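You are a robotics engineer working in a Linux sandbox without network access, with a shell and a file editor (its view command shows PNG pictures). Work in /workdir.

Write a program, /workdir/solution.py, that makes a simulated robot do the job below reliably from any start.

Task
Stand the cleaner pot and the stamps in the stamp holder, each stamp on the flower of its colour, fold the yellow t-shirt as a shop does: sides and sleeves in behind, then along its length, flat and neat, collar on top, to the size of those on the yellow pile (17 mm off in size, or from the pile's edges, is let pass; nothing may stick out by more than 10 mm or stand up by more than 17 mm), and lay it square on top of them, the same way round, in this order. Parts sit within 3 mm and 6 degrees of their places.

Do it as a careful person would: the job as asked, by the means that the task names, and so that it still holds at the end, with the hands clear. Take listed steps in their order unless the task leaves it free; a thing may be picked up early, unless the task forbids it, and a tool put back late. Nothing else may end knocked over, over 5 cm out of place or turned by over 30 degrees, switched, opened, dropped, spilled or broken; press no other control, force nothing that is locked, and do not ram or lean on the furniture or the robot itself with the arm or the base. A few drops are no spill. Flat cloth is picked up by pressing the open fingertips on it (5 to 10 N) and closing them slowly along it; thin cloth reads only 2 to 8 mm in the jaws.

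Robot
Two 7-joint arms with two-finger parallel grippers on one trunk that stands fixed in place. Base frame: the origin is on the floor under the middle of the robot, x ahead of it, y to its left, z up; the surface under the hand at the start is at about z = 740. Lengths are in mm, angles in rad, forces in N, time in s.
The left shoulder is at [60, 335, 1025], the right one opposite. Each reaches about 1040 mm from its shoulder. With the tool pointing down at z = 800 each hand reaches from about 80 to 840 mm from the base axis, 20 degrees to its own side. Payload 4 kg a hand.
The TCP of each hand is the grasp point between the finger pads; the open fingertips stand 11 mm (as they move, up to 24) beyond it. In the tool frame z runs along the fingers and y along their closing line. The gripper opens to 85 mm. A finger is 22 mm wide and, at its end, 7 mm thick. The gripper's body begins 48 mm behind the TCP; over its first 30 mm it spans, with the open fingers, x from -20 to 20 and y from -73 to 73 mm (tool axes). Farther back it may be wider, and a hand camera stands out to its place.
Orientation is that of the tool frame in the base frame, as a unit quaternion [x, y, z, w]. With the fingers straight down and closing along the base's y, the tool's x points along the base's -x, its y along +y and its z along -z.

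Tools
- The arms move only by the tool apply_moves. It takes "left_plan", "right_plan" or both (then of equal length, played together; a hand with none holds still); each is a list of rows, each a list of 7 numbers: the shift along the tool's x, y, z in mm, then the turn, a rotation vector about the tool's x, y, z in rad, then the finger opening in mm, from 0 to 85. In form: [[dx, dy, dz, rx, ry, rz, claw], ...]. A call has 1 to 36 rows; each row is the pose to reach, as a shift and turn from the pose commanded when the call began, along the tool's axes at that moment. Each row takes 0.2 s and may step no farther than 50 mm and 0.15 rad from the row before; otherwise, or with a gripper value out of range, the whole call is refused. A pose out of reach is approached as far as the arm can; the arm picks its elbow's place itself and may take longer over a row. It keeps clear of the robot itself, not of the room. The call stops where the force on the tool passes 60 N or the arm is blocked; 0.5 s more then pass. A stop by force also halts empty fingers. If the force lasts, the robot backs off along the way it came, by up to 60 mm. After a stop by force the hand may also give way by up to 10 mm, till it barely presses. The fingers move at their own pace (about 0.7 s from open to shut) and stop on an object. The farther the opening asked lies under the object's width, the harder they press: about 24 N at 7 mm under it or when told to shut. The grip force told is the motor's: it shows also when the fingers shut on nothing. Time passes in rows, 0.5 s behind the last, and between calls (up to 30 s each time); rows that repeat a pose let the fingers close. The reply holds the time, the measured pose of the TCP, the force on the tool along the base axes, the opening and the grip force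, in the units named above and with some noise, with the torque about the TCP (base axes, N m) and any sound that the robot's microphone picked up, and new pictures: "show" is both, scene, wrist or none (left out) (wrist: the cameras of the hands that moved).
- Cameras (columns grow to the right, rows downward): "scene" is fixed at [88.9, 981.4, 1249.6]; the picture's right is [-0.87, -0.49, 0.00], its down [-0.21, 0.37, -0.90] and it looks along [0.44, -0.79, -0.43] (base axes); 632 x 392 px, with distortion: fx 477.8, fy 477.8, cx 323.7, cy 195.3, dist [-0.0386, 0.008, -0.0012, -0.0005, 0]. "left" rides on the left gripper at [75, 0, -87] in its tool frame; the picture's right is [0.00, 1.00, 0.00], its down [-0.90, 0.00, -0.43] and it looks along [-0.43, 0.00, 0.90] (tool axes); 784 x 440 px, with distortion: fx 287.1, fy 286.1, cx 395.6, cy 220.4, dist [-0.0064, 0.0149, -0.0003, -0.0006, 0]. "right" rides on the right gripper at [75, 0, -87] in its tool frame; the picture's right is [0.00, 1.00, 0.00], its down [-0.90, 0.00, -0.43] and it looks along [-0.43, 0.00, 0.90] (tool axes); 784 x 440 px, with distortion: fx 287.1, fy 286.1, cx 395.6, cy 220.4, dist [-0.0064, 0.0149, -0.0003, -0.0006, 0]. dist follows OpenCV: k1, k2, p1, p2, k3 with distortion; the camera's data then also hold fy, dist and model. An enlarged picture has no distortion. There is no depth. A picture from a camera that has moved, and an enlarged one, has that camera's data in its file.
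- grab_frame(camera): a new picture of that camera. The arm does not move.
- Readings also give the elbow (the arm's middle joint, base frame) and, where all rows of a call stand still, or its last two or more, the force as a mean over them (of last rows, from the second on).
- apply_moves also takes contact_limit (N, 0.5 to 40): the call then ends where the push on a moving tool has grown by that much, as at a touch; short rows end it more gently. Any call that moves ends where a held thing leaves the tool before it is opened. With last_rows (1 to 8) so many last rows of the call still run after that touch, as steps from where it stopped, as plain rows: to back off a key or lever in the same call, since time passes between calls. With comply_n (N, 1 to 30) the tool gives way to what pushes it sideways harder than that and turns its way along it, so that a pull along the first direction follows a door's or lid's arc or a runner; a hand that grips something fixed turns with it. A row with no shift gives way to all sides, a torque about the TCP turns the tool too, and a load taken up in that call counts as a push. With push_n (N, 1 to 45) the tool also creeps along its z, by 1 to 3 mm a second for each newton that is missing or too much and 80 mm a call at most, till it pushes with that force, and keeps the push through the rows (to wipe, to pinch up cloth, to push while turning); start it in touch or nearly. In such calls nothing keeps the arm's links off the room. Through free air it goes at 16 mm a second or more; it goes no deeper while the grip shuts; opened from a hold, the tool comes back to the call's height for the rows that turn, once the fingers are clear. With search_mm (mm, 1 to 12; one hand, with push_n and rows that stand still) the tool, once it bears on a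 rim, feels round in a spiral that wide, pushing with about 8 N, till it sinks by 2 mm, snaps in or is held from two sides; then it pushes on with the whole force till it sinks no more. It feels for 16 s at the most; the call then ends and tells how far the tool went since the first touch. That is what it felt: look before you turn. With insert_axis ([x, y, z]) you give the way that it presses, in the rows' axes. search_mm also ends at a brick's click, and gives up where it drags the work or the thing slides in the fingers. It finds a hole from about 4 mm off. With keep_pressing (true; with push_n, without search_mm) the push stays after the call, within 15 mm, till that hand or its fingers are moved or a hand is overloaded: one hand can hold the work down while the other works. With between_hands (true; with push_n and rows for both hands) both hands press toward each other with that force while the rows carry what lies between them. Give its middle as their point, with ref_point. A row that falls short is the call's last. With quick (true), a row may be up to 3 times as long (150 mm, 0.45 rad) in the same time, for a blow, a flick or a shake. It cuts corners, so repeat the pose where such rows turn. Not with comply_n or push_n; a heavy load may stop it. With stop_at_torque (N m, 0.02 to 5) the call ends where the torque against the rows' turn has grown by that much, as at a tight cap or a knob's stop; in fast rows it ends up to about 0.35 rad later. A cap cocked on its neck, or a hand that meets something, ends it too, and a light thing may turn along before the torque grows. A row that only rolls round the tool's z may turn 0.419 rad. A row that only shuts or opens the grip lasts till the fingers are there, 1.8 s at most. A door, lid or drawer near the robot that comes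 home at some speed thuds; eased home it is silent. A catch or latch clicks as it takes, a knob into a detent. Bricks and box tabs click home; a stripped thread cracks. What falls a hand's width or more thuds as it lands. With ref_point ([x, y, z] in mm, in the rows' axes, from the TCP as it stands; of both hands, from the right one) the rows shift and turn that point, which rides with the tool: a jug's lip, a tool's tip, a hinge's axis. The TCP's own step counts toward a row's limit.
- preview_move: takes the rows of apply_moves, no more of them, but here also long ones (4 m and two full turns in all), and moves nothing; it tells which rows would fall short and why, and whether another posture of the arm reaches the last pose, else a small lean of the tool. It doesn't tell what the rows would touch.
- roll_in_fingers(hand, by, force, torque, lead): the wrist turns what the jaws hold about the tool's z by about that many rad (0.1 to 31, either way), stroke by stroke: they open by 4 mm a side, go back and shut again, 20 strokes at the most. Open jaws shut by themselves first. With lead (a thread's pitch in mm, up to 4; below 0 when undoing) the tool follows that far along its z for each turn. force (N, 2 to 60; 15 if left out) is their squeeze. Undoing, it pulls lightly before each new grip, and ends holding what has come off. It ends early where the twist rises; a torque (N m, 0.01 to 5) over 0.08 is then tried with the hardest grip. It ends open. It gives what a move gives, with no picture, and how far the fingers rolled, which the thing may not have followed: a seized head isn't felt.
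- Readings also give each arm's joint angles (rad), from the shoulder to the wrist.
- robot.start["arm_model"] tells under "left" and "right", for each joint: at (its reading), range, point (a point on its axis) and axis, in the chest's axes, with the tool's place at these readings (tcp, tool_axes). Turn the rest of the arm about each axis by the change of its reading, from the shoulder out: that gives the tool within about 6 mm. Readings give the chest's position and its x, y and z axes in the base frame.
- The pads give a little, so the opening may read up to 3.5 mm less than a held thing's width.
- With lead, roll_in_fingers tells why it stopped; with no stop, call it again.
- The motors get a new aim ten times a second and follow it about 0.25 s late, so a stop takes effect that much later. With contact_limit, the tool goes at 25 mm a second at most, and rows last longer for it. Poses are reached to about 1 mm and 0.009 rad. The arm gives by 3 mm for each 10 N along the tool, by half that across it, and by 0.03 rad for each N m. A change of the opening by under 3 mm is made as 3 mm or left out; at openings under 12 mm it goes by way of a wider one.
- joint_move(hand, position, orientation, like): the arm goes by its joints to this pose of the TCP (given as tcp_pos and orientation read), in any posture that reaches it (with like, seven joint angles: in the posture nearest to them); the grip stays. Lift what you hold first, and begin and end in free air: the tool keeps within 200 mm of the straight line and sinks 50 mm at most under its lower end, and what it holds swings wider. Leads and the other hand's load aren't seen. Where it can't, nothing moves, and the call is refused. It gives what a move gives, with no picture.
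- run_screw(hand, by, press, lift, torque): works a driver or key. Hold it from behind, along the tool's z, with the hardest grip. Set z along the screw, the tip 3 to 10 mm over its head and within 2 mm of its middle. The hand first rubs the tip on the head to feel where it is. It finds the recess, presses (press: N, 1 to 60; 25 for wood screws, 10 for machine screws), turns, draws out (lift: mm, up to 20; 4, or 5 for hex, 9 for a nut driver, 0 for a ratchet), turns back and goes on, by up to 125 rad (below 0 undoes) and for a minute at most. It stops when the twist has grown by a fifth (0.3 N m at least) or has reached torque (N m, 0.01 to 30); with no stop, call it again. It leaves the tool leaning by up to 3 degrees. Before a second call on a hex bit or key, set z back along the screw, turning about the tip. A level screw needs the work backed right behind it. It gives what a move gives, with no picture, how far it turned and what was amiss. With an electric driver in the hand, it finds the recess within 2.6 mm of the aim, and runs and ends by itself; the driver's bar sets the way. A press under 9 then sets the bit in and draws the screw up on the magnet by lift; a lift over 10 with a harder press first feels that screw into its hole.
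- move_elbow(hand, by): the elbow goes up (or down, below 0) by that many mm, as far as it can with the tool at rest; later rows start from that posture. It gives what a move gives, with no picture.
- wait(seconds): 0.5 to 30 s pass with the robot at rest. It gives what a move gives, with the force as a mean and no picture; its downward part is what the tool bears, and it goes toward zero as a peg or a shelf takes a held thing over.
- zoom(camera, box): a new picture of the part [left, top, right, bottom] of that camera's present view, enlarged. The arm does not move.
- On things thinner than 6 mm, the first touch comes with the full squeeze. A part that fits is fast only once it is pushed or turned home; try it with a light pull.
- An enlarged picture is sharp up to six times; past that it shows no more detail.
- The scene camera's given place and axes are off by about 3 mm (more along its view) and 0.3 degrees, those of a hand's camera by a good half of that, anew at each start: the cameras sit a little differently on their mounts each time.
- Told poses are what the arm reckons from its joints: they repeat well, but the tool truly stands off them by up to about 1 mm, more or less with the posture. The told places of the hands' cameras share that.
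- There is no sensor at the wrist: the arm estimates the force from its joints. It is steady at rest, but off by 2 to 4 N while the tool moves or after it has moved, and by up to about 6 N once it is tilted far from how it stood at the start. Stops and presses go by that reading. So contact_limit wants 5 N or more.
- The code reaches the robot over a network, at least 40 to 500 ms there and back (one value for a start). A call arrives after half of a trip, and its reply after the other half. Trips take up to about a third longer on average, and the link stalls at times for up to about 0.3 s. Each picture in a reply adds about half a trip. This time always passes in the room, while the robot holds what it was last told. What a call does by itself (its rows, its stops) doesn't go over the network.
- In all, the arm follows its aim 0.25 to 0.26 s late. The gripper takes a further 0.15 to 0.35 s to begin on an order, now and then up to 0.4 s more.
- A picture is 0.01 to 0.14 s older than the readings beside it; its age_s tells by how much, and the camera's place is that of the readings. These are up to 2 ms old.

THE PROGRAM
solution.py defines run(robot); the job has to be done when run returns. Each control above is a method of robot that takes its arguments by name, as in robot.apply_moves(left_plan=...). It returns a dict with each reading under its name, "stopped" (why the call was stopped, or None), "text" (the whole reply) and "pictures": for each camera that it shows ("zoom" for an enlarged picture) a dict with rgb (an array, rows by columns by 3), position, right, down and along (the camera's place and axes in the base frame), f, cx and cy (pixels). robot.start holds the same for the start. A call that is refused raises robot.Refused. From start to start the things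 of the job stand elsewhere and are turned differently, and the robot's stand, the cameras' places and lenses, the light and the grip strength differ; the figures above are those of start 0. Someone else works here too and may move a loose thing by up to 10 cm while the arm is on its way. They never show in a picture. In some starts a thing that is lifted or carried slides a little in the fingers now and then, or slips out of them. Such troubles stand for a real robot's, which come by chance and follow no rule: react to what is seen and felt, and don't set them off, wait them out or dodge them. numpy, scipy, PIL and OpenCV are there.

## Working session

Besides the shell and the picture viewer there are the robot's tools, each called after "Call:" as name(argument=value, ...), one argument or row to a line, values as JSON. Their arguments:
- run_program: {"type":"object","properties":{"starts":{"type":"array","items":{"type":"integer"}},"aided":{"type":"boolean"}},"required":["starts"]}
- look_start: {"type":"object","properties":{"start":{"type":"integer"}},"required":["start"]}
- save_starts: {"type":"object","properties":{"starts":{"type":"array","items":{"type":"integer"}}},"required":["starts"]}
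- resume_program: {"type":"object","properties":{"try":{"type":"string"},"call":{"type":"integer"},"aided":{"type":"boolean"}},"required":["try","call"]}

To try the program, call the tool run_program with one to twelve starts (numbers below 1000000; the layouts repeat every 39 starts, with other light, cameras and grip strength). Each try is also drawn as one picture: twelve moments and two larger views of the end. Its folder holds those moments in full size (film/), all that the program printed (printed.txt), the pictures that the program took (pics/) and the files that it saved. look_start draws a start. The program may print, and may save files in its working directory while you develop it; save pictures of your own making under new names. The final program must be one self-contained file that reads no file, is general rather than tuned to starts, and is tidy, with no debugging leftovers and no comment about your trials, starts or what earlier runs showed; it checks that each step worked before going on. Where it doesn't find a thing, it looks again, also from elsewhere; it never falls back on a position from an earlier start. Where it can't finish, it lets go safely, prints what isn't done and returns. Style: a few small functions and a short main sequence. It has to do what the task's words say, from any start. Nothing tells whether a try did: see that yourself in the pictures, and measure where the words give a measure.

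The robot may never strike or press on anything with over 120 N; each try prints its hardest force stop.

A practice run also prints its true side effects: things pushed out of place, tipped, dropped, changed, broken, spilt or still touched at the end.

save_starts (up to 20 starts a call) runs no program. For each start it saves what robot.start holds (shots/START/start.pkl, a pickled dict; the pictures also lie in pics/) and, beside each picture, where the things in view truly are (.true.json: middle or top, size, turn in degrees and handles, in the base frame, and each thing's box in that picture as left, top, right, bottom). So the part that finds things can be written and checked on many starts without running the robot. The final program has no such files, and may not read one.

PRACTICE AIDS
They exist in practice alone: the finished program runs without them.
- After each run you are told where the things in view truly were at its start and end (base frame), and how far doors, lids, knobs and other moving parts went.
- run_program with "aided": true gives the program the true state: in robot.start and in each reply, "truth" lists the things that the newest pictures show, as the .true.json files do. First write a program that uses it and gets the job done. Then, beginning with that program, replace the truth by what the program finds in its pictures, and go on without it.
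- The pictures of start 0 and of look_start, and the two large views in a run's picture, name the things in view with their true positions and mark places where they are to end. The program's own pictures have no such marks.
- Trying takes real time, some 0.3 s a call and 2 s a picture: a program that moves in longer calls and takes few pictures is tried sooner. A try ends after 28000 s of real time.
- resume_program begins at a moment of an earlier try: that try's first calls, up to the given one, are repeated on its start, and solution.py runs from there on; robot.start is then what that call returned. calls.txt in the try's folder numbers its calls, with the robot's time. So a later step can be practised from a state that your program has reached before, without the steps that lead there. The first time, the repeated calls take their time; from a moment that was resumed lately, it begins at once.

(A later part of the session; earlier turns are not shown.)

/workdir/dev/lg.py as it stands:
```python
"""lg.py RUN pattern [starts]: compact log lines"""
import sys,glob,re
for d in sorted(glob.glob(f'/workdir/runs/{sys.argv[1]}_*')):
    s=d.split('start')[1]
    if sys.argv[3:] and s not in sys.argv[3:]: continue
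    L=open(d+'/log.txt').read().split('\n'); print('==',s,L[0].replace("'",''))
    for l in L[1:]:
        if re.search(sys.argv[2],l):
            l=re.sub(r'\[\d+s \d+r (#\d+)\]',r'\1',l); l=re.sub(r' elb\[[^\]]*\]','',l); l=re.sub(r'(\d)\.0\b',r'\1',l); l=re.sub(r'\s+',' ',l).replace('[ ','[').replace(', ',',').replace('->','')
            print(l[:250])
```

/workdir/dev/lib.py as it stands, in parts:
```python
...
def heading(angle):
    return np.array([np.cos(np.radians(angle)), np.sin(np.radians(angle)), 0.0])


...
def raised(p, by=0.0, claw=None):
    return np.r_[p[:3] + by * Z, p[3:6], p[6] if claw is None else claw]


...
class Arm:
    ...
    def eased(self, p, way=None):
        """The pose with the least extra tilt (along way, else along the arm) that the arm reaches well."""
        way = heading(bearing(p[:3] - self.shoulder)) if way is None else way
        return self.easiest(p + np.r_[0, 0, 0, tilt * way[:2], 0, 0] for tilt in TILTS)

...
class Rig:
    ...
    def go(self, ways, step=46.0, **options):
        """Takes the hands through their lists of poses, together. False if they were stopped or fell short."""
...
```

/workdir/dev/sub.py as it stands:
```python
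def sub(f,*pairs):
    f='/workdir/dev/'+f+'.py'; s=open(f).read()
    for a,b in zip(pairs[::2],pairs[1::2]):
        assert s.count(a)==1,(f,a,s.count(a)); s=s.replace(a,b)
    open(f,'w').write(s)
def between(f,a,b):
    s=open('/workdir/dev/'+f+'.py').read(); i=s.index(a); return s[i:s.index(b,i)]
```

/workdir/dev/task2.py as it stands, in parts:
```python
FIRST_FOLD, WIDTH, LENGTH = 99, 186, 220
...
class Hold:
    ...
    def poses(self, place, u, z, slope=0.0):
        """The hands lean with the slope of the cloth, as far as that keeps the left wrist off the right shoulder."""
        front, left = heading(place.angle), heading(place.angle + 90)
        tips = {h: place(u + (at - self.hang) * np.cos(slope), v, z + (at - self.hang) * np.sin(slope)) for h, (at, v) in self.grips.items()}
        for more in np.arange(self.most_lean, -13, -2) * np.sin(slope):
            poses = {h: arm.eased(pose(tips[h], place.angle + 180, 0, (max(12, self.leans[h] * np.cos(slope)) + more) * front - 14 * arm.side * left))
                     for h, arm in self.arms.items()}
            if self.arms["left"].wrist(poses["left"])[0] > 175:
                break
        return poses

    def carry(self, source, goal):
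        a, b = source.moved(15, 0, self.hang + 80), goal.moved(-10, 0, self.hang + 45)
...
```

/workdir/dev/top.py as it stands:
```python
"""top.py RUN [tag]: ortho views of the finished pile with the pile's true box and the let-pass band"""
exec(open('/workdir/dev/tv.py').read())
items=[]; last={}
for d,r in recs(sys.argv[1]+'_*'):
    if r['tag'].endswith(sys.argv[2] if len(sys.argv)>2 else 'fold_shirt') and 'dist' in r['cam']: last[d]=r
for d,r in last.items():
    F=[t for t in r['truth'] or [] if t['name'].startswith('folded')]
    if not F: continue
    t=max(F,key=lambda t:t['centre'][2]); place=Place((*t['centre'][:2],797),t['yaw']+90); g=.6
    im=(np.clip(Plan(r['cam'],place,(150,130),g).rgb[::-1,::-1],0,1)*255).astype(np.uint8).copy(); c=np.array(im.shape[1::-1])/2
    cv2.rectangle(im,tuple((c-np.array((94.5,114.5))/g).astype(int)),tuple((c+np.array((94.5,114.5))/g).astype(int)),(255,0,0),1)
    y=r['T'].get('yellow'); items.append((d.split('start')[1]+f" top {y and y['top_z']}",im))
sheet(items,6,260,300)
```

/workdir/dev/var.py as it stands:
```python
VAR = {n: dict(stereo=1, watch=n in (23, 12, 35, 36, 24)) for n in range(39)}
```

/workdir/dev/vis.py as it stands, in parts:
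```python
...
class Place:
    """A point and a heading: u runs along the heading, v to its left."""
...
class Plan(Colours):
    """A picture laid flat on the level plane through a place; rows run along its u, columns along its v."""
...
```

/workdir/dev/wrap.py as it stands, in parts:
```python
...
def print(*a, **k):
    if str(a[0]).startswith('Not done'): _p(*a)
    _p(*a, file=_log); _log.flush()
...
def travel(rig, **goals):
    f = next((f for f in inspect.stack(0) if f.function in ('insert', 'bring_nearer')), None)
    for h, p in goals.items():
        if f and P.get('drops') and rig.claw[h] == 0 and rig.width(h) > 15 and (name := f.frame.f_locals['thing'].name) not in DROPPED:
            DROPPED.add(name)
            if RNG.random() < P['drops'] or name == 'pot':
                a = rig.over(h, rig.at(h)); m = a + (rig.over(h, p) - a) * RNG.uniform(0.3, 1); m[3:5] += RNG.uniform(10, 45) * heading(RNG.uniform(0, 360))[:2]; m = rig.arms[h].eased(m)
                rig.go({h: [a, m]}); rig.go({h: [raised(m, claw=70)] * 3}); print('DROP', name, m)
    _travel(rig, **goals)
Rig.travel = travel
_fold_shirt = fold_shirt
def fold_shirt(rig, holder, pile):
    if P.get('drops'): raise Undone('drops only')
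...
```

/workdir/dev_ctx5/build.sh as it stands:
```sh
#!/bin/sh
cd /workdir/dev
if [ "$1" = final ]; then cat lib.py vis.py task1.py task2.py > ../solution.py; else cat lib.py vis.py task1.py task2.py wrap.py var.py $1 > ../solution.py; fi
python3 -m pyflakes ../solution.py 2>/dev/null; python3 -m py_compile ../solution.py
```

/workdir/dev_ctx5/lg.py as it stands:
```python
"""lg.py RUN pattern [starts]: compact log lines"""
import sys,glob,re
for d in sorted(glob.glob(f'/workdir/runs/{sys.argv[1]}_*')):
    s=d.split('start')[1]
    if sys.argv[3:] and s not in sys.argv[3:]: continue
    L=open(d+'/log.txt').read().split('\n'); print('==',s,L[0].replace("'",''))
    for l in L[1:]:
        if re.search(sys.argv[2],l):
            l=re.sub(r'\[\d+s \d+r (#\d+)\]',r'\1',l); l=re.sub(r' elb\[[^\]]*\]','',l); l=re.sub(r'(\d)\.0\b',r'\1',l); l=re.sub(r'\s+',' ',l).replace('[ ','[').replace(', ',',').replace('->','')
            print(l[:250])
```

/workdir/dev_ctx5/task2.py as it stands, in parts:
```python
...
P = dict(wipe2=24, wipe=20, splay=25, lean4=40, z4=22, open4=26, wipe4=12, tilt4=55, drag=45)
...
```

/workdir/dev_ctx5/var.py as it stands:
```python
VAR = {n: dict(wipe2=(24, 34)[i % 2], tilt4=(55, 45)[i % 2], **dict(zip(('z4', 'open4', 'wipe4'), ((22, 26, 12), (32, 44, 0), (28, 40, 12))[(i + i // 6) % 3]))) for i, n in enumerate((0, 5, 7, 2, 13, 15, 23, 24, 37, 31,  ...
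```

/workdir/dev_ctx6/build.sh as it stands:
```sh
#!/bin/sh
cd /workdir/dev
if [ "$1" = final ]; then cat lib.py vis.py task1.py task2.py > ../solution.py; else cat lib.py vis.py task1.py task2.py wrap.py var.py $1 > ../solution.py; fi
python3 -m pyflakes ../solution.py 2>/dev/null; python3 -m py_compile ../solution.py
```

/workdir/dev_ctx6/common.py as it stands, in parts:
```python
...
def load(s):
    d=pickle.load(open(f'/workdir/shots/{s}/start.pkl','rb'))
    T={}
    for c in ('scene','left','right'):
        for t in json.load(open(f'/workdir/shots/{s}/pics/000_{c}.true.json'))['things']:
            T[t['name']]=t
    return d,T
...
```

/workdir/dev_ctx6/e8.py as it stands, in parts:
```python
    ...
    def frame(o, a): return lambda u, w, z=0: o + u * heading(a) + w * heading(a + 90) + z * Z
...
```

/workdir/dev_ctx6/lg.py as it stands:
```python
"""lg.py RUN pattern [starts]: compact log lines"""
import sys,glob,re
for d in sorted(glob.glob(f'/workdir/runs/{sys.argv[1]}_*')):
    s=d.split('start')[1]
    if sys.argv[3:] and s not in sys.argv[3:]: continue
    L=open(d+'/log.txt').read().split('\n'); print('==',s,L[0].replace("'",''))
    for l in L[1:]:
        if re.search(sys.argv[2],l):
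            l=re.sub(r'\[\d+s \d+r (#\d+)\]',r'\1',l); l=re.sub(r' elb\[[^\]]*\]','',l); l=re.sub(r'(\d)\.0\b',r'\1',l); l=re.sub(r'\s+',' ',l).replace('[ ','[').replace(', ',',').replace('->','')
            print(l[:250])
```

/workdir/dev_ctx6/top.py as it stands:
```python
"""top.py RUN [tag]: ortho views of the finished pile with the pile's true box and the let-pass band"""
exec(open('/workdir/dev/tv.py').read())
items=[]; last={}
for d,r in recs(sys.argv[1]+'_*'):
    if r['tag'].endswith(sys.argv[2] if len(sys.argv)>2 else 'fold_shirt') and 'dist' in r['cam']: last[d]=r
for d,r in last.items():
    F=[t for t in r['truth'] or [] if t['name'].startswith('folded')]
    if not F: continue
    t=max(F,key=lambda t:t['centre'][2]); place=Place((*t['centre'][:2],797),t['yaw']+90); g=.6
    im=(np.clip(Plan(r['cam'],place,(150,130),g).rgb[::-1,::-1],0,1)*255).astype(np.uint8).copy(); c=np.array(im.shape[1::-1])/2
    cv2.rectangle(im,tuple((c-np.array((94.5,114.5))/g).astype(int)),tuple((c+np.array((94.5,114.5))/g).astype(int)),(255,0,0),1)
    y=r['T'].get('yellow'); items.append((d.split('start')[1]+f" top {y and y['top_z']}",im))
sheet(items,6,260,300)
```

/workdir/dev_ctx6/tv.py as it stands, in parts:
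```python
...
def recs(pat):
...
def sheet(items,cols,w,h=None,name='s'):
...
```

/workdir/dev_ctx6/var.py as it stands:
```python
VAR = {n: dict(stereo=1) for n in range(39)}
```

```bash
cd /workdir; python3 dev/top.py 031 lies_square; python3 dev/lg.py 031 '^patted|!!|lay_again|Not done|rescue|drag|reach' | cut -c1-200 | head -60
```

```text
== 1021 layout 7 {stereo: 1, watch: False}
#204 drag  None ('right',array([477.8,53.3,748. ,0. ,0. ,270.9,85. ]),array([1.5,-98.3,0. ]))
patted [96.7 -85.9 98.7 92.1 -107.7 98.1 -108.7 -88.8] hem [83.8 33.7 80.6 -36.4] neck [103.3 5.3] 813
== 1022 layout 8 {stereo: 1, watch: False}
#195 drag  None ('right',array([471.3,126.6,748. ,0. ,0. ,274.1,85. ]),array([12.3,-171.3,0. ]))
patted [106.6 -88.4 94.7 90.8 -109.5 79.4 -101.8 -106.8] hem [68.7 30.2 73.5 -33.9] neck [109.2 2.5] 810
== 1024 layout 10 {stereo: 1, watch: False}
#178 drag  None ('right',array([467.6,50.2,748. ,0. ,0. ,272.6,85. ]),array([4.3,-95.2,0. ]))
 !! #187 apply_moves lay_on_pile/stack/stack stopped in row 17 (right hand): the held thing left the tool; the commanded pose is now the measured one [] [207,115,1355] [436.9,-176.9,1131] [394,73.7,76
patted [101.5 68.9 -100.7 83.3 -104.1 -102.5 104.9 -98. ] hem [82.8 8.1 79.1 -59.8] neck [109.5 -28.9] 815
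== 1026 layout 12 {stereo: 1, watch: True}
 !! refused #197 apply_moves lay_on_pile/stack/stack the controller broke the call off; the robot may have moved
 !! #200 apply_moves lay_on_pile/stack/stack stopped in row 6 (left hand): the held thing left the tool; the commanded pose is now the measured one [] [190,155.9,1384.9] [431,-177.1,1153.1] [427,86.8,
patted [97.2 -82.9 88.8 86.9 -114.3 97.1 -104.1 -88.7] hem [72.1 32.1 67.5 -37.7] neck [109.4 -5.5] 816
== 1036 layout 22 {stereo: 1, watch: False}
 !! #38 apply_moves advance/insert/pick stopped in row 2 (left hand): the held thing left the tool; the commanded pose is now the measured one [] [273.9,351.9,1386] [132,-454.9,1419.9] [435.1,174.3,87
#41 rescue  None 
#290 drag  None ('right',array([459.6,45.9,748. ,0. ,0. ,267. ,85. ]),array([-4.8,-90.9,0. ]))
patted [95.1 -85.3 91.7 91.9 -106. 93.4 -103.3 -95.8] hem [91. 36.5 84.7 -30.3] neck [107.7 -10.3] 815
== 1037 layout 23 {stereo: 1, watch: True}
 !! #126 apply_moves advance/insert stopped in row 4 (left hand): the held thing left the tool; the commanded pose is now the measured one [] [380.1,383.1,1293.1] [139,-444.9,1422] [688.4,252.4,873.6]
#145 reach_round  True ('left',array([531. ,239. ,745.9,0. ,0. ,230. ,45.7]),np.float64(0.07504796479372544))
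#159 reach_round  True ('left',array([590. ,509.3,746.7,-0. ,30. ,90. ,45.7]),np.float64(-0.3660699119535593))
 !! #166 apply_moves advance/rescue/set_down stopped in row 6 (left hand): the held thing left the tool; the commanded pose is now the measured one [] [347.9,368.8,1329.1] [138.9,-444.9,1422] [588.8,4
#171 rescue  None 
#186 reach_round  True ('left',array([666. ,358.9,745.9,0. ,0. ,150. ,45.7]),np.float64(-0.82490402293854))
#200 reach_round  True ('left',array([583. ,506.7,746.7,10.3,-28.2,290. ,45.7]),np.float64(-0.8109348806904109))
 !! #207 apply_moves advance/rescue/set_down stopped in row 15 (left hand): the held thing left the tool; the commanded pose is now the measured one [] [385,293.9,1289] [140,-445,1422] [579.8,494.2,86
#212 rescue  None 
patted [114.4 -86.1 96.5 73. -105.8 89.4 -109.5 -97.8] hem [63.4 33.6 58.4 -41.9] neck [99.9 -13.3] 810
== 1054 layout 1 {stereo: 1, watch: False}
#147 rescue  None 
#207 drag  None ('right',array([461.7,142.6,748. ,0. ,0. ,266.9,85. ]),array([-10.3,-187.4,0. ]))
patted [88.4 100.7 -114.4 100.4 -103.5 -85.5 99.3 -71.6] hem [67.5 49.4 65.9 -27.5] neck [108.4 1.2] 808
== 1057 layout 4 {stereo: 1, watch: False}
#195 drag  None ('right',array([464.9,10.8,748. ,0. ,0. ,268.8,85. ]),array([-1.2,-55.8,0. ]))
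patted [108.5 -95. 99.5 85. -98.5 85. -98.5 -104. ] hem [87.5 32. 74.5 -23. ] neck [109.5 -10. ] 812
== 1068 layout 15 {stereo: 1, watch: False}
#195 drag  None ('right',array([465.2,49.7,748. ,0. ,0. ,269.9,85. ]),array([-0.2,-94.7,0. ]))
patted [105.6 86. -104.1 89.4 -98.1 -96.6 111.3 -81. ] hem [83.5 30.3 77.7 -30.2] neck [110. -18.9] 813
== 359 layout 8 {stereo: 1, watch: False}
#195 drag  None ('right',array([469.9,113.9,748. ,0. ,0. ,270.1,85. ]),array([0.2,-158.9,0. ]))
patted [111. -92.1 100.8 74.3 -102.9 87.5 -102.4 -98.7] hem [72.4 34.3 69. -32.6] neck [112.5 -21.1] 810
== 374 layout 23 {stereo: 1, watch: True}
 !! #197 apply_moves lay_on_pile/stack/stack stopped in row 17 (right hand): the held thing left the tool; the commanded pose is now the measured one [] [252,110,1327] [457.1,-216,1103.1] [480.6,77.2,
patted [95.9 -90.3 98.5 71.2 -106.1 83.1 -107.1 -101.8] hem [84.5 29.5 70.7 -47.7] neck [101.8 -19.2] 813
== 378 layout 27 {stereo: 1, watch: False}
patted [92. 91.6 -106.1 86.5 -104.8 -99.3 106.6 -96.3] hem [81.3 41.3 71.3 -28.7] neck [107.1 -2.1] 811
```

View /workdir/viz/s.png

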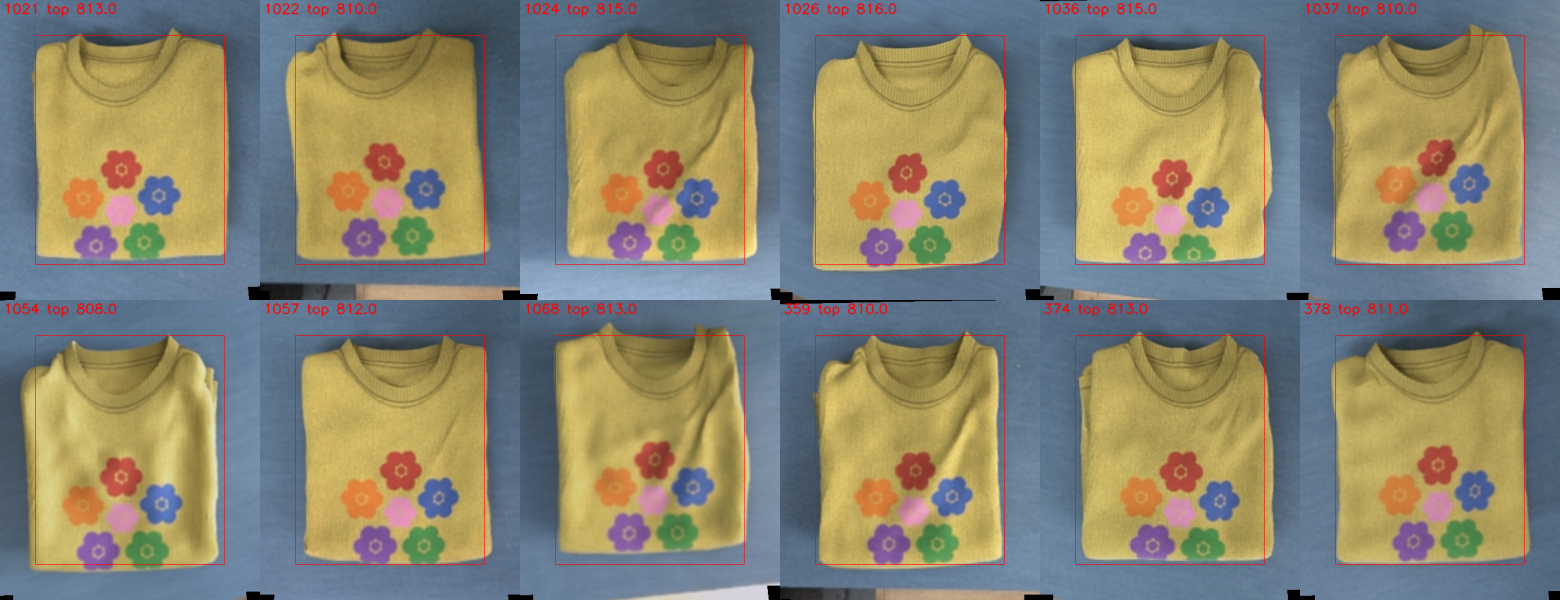

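```bash
cd /workdir; python3 dev/lg.py 031 'watch|#(19|20|21)[0-9]\] (holds|measure)' 374 1037 1026 | cut -c1-230 | grep -v '^#1[0-8]' | head -50; python3 dev/lg.py 031 '#(18|19)[0-9]\] (holds|measure)' 1024 | cut -c1-230
```

```text
== 1026 layout 12 {stereo: 1, watch: True}
#191 measure  Cloth P(495.6,-71.5,740,86.1) area 34848 u -0..218 v 15:-95..97 54:-95..95 94:-96..95 133:-99..98 173:-95..91 ends -74:2..208 0:58..213 74:-1..204 [780]
#199 holds  False l aim[12. -0.8 266.1 72.1] got[-6.6 1.1 -9.1] w52.1 r aim[-11.9 1.8 266.1 64. ] got[-3.8 5.2 3.8] w7.2
#203 measure  Cloth P(479.5,-69.3,740,88.8) area 36933 u -1..221 v 14:-94..96 55:-95..93 95:-97..96 136:-100..97 176:-93..98 ends -74:4..207 0:67..217 74:-3..211 [780]
#209 holds  False l aim[12. -0.3 268.8 64. ] got[7.4 -2.3 -1. ] w19.9 r aim[-12. 0.3 268.8 72.5] got[-11.5 4.2 1.4] w8.4
#213 measure  Cloth P(478.6,-67.5,740,91.6) area 35212 u -1..222 v 14:-95..96 55:-94..95 96:-98..95 136:-96..95 177:-94..95 ends -74:4..210 0:67..216 74:-2..213 [779]
#219 holds  True l aim[12. 0.3 271.6 64. ] got[12.8 -2.6 1.4] w9.7 r aim[-12. -0.3 271.6 64. ] got[-6.8 1.4 1.3] w8.7
watch ['left','right'] 0:8 [[612,-565],[614,-572]] [3.3 -9.3 0.8] [-3.9 9.4 -1.1] l[502.8 -519.5 891.3 39.9 -37.5 202.9] w8.4 r[554.8 -629.6 892.7 11.7 20.8 203.6] w7.2
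watch ['left','right'] 8:14 [[612,-565],[614,-572]] [4.5 -11.9 0.1] [-5.6 11. -0.4] l[557.7 -496.3 806.9 35.2 -39. 203. ] w8.4 r[611.1 -607.5 805.4 5.7 17.7 202.7] w7.2
watch ['left','right'] 14:17 [[613,-565],[614,-572]] [3.3 -12.8 -0.8] [-4.6 11.9 -0.1] l[578.7 -487.1 800.8 35.7 -38.9 203.1] w8.4 r[631.5 -598.5 800.9 5.6 17.6 203. ] w7.2
watch ['left','right'] 17:20 [[613,-565],[614,-572]] [4.2 -13.4 1.8] [-5.3 12.6 -0.2] l[598.8 -478.5 797.7 36.6 -39.1 203. ] w8.4 r[651.8 -590.4 797.2 5.6 17.7 203. ] w7.2
watch ['left'] 0:5 [[613,-565],[614,-572]] [-2.9 -0.6 -0.3] [0.9 0.8 -0.7] l[580.5 -446.8 857.8 37. -38. 203.2] w26.4 r[654.3 -600.6 798.8 6.1 16.5 202.5] w6.8
watch ['right'] 0:1 [[613,-565],[614,-572]] [-3.1 -1. 0. ] [0. 0.6 -0.9] l[580.4 -447.2 858.3 37.2 -38.1 203.2] w26.4 r[674.9 -600.1 799.3 5.5 17.6 203. ] w6.8
watch ['right'] 0:1 [[613,-565],[614,-572]] [-3.1 -0.9 -0.2] [0.4 -0.5 2.7] l[580.3 -447.1 858.4 37.2 -38.1 203.2] w26.4 r[674.7 -600.7 793.3 5.6 17.5 203. ] w6.8
watch ['right'] 0:5 [[613,-565],[614,-572]] [-3.7 -1.8 -1. ] [1.6 0.7 -0.8] l[580.4 -447.2 858.2 37.2 -38.1 203.2] w26.4 r[677.4 -621.5 864.8 6.4 17.2 203.1] w29.6
== 1037 layout 23 {stereo: 1, watch: True}
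watch ['left','right'] 0:8 [[656,-569],[658,-571]] [-1.2 -9.4 -1.3] [-0.6 7.1 0.8] l[529.4 -492.3 898.4 50. -32. 196. ] w6.5 r[556.3 -601.2 890.7 31. 23.8 195.9] w7.8
watch ['left','right'] 8:14 [[656,-569],[658,-571]] [-2.2 -11.1 -0.5] [-0.1 11.1 0.1] l[592.7 -472.6 807. 34.3 -38.8 196. ] w6.5 r[617. -584.5 803.6 18.5 19.7 195.8] w7.8
watch ['left','right'] 14:17 [[656,-569],[658,-571]] [-2.4 -11.4 0.7] [-1.8 9.3 -0.5] l[615.6 -466.8 802.6 35.2 -39.2 195.9] w6.5 r[639. -579. 800.6 18.7 20. 196.1] w7.8
watch ['left','right'] 17:20 [[656,-569],[658,-571]] [-1. -10.7 0.1] [-3.7 9.4 1.3] l[635.9 -460. 797.3 37.1 -40.1 195.9] w6.5 r[660. -572.4 798.2 18.5 20.2 196.2] w7.8
watch ['left'] 0:5 [[656,-569],[658,-571]] [-2.8 0.1 1.5] [-0.4 1.7 -0.3] l[622.2 -426.8 858.5 37.3 -39.2 196.4] w26.4 r[659.9 -583.4 798.6 18.8 18.6 195.7] w7.8
watch ['right'] 0:1 [[657,-569],[659,-571]] [-2.7 0.2 2. ] [-0.6 2.3 0.4] l[622.2 -426.9 858.4 37.4 -39.2 196.4] w26.4 r[714.1 -607.1 799.1 18.5 19.8 196. ] w7.8
watch ['right'] 0:1 [[657,-569],[659,-571]] [-2.8 -0.1 2. ] [-1.8 -1.3 4.8] l[622.1 -426.9 858.4 37.4 -39.2 196.4] w26.4 r[715.8 -607.7 796.1 18.9 20.1 196. ] w7.8
watch ['right'] 0:5 [[657,-569],[659,-571]] [-2.9 0.3 1.8] [-0.3 -0.8 -0.8] l[622.2 -427. 858.2 37.4 -39.4 196.3] w26.4 r[711.6 -629.2 865.1 18.9 20.1 196. ] w30.4
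== 374 layout 23 {stereo: 1, watch: True}
#191 measure  Cloth P(563.1,-90.4,740,92.1) area 36007 u -0..222 v 15:-93..98 55:-92..92 96:-93..92 137:-93..92 177:-89..92 ends -74:-1..212 0:59..214 74:6..211 [775]
#198 holds  True l aim[12. 0.4 272.1 76.8] got[-3.2 -1.9 2.6] w8.1 r aim[-12.6 16.6 272.1 64. ] got[-0.8 4.4 5.3] w10.4
#199 holds  True l aim[12. 0.4 272.1 76.8] got[2.2 -156.5 242.8] w6.7 r aim[-12.6 16.6 272.1 64. ] got[6.6 -156.8 239.3] w9.9
watch ['left','right'] 0:8 [[656,-569],[658,-571]] [0.4 -9.5 -1.9] [0.5 8.3 -1.6] l[531.9 -486.6 900.8 49.5 -31.4 195.6] w6.7 r[566.1 -611.1 895.3 26.7 22.6 196. ] w8.4
watch ['left','right'] 8:14 [[656,-569],[658,-571]] [0.1 -12.2 0.8] [-0.9 10.5 -1. ] l[597.9 -465.5 808.3 34. -37.8 196.4] w6.7 r[629.9 -592.8 804.6 12.5 18.3 195.8] w8.7
watch ['left','right'] 14:17 [[656,-569],[658,-571]] [-0.2 -12.2 0.3] [-1.4 10.8 -0.3] l[621. -458.5 800.3 35.3 -38.6 195.8] w6.7 r[651.4 -585.9 800. 12.4 18.3 195.8] w8.7
watch ['left','right'] 17:20 [[656,-569],[658,-571]] [-0.8 -11.5 -0.5] [-2. 9.5 0.3] l[643.4 -452.7 798.1 37.5 -40.1 196.1] w6.7 r[673.4 -580.5 797.2 12.7 18. 196.3] w8.7
watch ['left'] 0:5 [[656,-569],[658,-571]] [-0.4 -3.5 -1. ] [0.3 1.1 -1.8] l[629. -420.6 859.8 37.6 -39.1 196.4] w25.5 r[673. -590. 798.4 13.1 17.1 196. ] w8.1
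watch ['right'] 0:1 [[656,-569],[658,-571]] [-0.6 -3.1 -0.5] [0.7 0.7 -2.6] l[629.4 -420.8 860.1 37.7 -39.3 196.4] w25.5 r[724.5 -612.2 799.3 12.4 18. 195.9] w8.1
watch ['right'] 0:1 [[656,-569],[658,-571]] [-0.6 -3.1 -0.5] [-1.4 0.4 2.5] l[629.3 -420.7 860.1 37.7 -39.3 196.4] w25.5 r[724.9 -612.2 794.7 12.9 18.4 196.1] w8.1
watch ['right'] 0:5 [[656,-569],[658,-571]] [0.5 -2.3 0.8] [-0.3 0.7 -3.9] l[629.3 -420.9 859.9 37.6 -39.2 196.4] w25.5 r[721.7 -632.8 864. 15.5 16.9 196.1] w29.9
== 1024 layout 10 {stereo: 1, watch: False}
#181 measure  Cloth P(474.1,-84.1,740,92.9) area 35932 u -0..221 v 15:-94..94 55:-93..93 95:-94..92 136:-92..93 176:-91..92 ends -74:-1..218 0:48..214 74:5..212 [775]
#188 holds  True l aim[12. 0.6 272.9 64. ] got[3.5 -1.7 2.8] w5.7 r aim[-12. -0.6 272.9 64. ] got[-4.1 2.7 4.4] w10
#189 holds  True l aim[12. 0.6 272.9 64. ] got[10.5 -146.5 236.7] w5.1 r aim[-12. -0.6 272.9 64. ] got[4. -147.8 240.3] w8.1
```

```bash
cd /workdir; grep -h '!!' runs/02[2-9]*/log.txt runs/03*/log.txt | sed -E 's/#[0-9]+ //; s/row [0-9]+/row/; s/\[.*//; s/; the commanded.*//' | cut -c1-150 | sort | uniq -c | sort -rn | head -20; grep -l 'broke the call' runs/*/log.txt; ls runs/02[2-9]*/log.txt runs/03*/log.txt | wc -l; grep -E '^(19[5-9]|200)\b' runs/031_start1026/calls.txt | cut -c1-200
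```

```text
     16   !! apply_moves lay_on_pile/pat/pat stopped in row (right hand): the held thing left the tool
      8   !! apply_moves lay_on_pile/pat stopped in row (right hand): the held thing left the tool
      6   !! apply_moves lay_on_pile/stack/stack stopped in row (right hand): the held thing left the tool
      4   !! apply_moves lay_on_pile/stack/stack/carry/carry None 
      3   !! apply_moves lay_on_pile/stack/stack stopped in row (left hand): the held thing left the tool
      3   !! apply_moves advance/insert stopped in row (left hand): the held thing left the tool
      2   !! apply_moves advance/rescue/set_down stopped in row (left hand): the held thing left the tool
      1   !! refused apply_moves lay_on_pile/stack/stack the controller broke the call off; the robot may have moved
      1   !! apply_moves lay_on_pile/slide_nearer stopped in row (right hand): the held thing left the tool
      1   !! apply_moves lay_on_pile/pat/pat stopped in row (right hand): the force on the tool passed its limit at 60 N (the readings are from after the stop
      1   !! apply_moves fold_shirt/fold_shirt/stack/stack None 
      1   !! apply_moves fold_shirt/fold_shirt None 
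      1   !! apply_moves advance/insert/set_down stopped in row (left hand): the held thing left the tool
      1   !! apply_moves advance/insert/pick stopped in row (left hand): the held thing left the tool
runs/031_start1026/log.txt
72
195 383.0 s apply_moves
196 384.5 s apply_moves
197 421.1 s wait
198 422.8 s apply_moves
199 426.4 s apply_moves
200 431.3 s apply_moves
```

```bash
cd /workdir; python3 - <<'E'
import json,glob
j=json.load(open(glob.glob('/workdir/shots/8/pics/*scene.true.json')[0])); j=j if isinstance(j,list) else j['things']
for t in j:
    if 'shirt' in t['name']: print(t)
E
cat > /tmp/a.py <<'E'
exec(open('/workdir/dev/tv.py').read())
items=[]
for d,r in recs('031_start10[25]*'):
    F=[t for t in r['truth'] or [] if t['name'].startswith('folded')]
    if r['tag'] in('lay_on_pile','lay_on_pile/lies_square') and F and d[-4:] in('1021','1022','1057'):
        t=max(F,key=lambda t:t['centre'][2]); place=Place((*t['centre'][:2],779 if r['tag']=='lay_on_pile' else 798),t['yaw']+90); g=.6
        im=(np.clip(Plan(r['cam'],place,(140,120),g).rgb[::-1,::-1],0,1)*255).astype(np.uint8).copy(); c=np.array(im.shape[1::-1])/2
        cv2.rectangle(im,tuple((c-np.array((94.5,114.5))/g).astype(int)),tuple((c+np.array((94.5,114.5))/g).astype(int)),(255,0,0),1); items.append((d[-4:],im))
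        y=r['T'].get('yellow')
        if y and r['tag']!='lay_on_pile' and d[-4:]=='1021': print(y)
sheet(items,6,260,303)
E
python3 /tmp/a.py
```

```text
{'name': 'yellow t-shirt', 'centre': [526.0, 1.0, 742.0], 'corners': [[679.0, -230.0, 743.0], [600.0, 268.0, 743.0], [271.0, 129.0, 742.0], [323.0, -200.0, 742.0]], 'top_z': 748.0, 'own_corners': [[271.0, 129.0, 742.0], [323.0, -200.0, 742.0], [679.0, -230.0, 743.0], [600.0, 268.0, 743.0]], 'lies_open': 1.0, 'neck': [726.0, 33.0, 742.0], 'box': [252, 199, 444, 253]}
{'name': 'folded yellow t-shirt', 'centre': [415.0, -313.0, 771.0], 'size': [189.0, 229.0, 21.0], 'yaw': -89.0, 'tilt': 0, 'foot_top_z': [761.0, 782.0], 'box': [378, 183, 462, 203]}
{'name': 'folded yellow t-shirt', 'centre': [414.0, -321.0, 750.0], 'size': [189.0, 229.0, 21.0], 'yaw': -92.0, 'tilt': 0, 'foot_top_z': [738.0, 762.0], 'box': [382, 194, 465, 210]}
{'name': 'yellow t-shirt', 'centre': [482.0, -393.0, 792.0], 'corners': [[611.0, -440.0, 805.0], [552.0, -272.0, 802.0], [356.0, -337.0, 793.0], [419.0, -513.0, 795.0]], 'top_z': 813.0, 'own_corners': [[558.0, -332.0, 789.0], [579.0, -399.0, 791.0], [487.0, -367.0, 786.0], [536.0, -431.0, 795.0]], 'lies_open': 0.29, 'neck': [586.0, -352.0, 783.0]}
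```

View /workdir/viz/s.png

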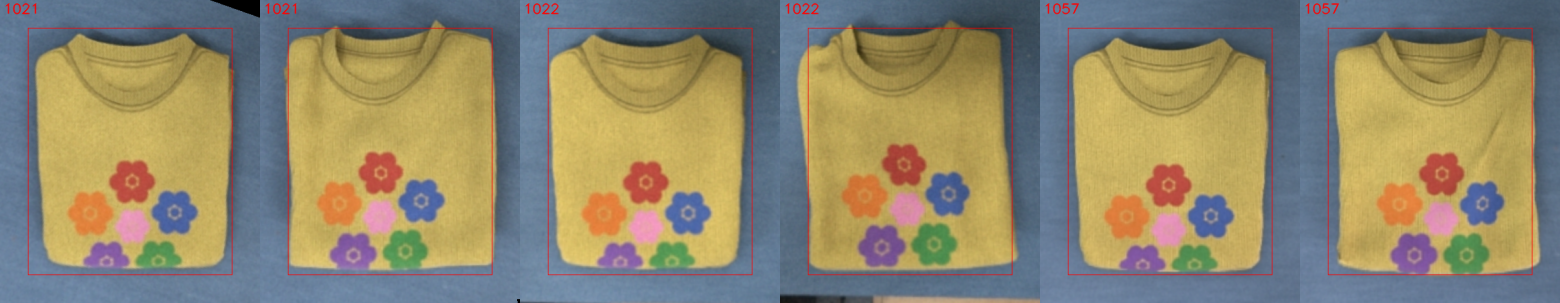

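```bash
cd /workdir; python3 - <<'E'
exec(open('dev/sub.py').read())
sub('task2','''                break
        return poses
''','''                break
        return {h: raised(p, max(np.hypot(*p[3:5]) - 25, 0) / 5 * np.cos(slope)) for h, p in poses.items()}
''','''"""The hands lean with the slope of the cloth, as far as that keeps the left wrist off the right shoulder."""''',
'''"""The hands lean with the cloth as far as that keeps the left wrist off the right shoulder; a slanting hand stays higher."""''')
sub('wrap',"m = rig.arms[h].eased(m)\n","""m = rig.arms[h].eased(m)
                if P.get('near') and h == 'left':
                    H = f.frame.f_locals['holder'].place; d = 95 + RNG.uniform(22, 45) + 8 * (name == 'pot'); s = RNG.uniform(-70, 70)
                    m[:3] = H(*((-d, s) if RNG.random() < .4 else (s, d)), 72); m[3:5] = a[3:5] + RNG.uniform(45, 55) * heading(a[5] + 180 * (RNG.random() < .5))[:2]; m = rig.arms[h].eased(m); a = [a, raised(m, 50)]
                    rig.go({h: a}); a = m
""","if RNG.random() < P['drops'] or name == 'pot':","if (RNG.random() < P['drops'] or name == 'pot') and not (P.get('near') and h == 'right'):","            DROPPED.add(name)\n","            if h == 'left' or not P.get('near'): DROPPED.add(name)\n")
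E
echo "VAR = {n: dict(drops=0.4, near=1) for n in range(39)}" > dev/var.py; sh dev/build.sh
```

```text
(no output)
```

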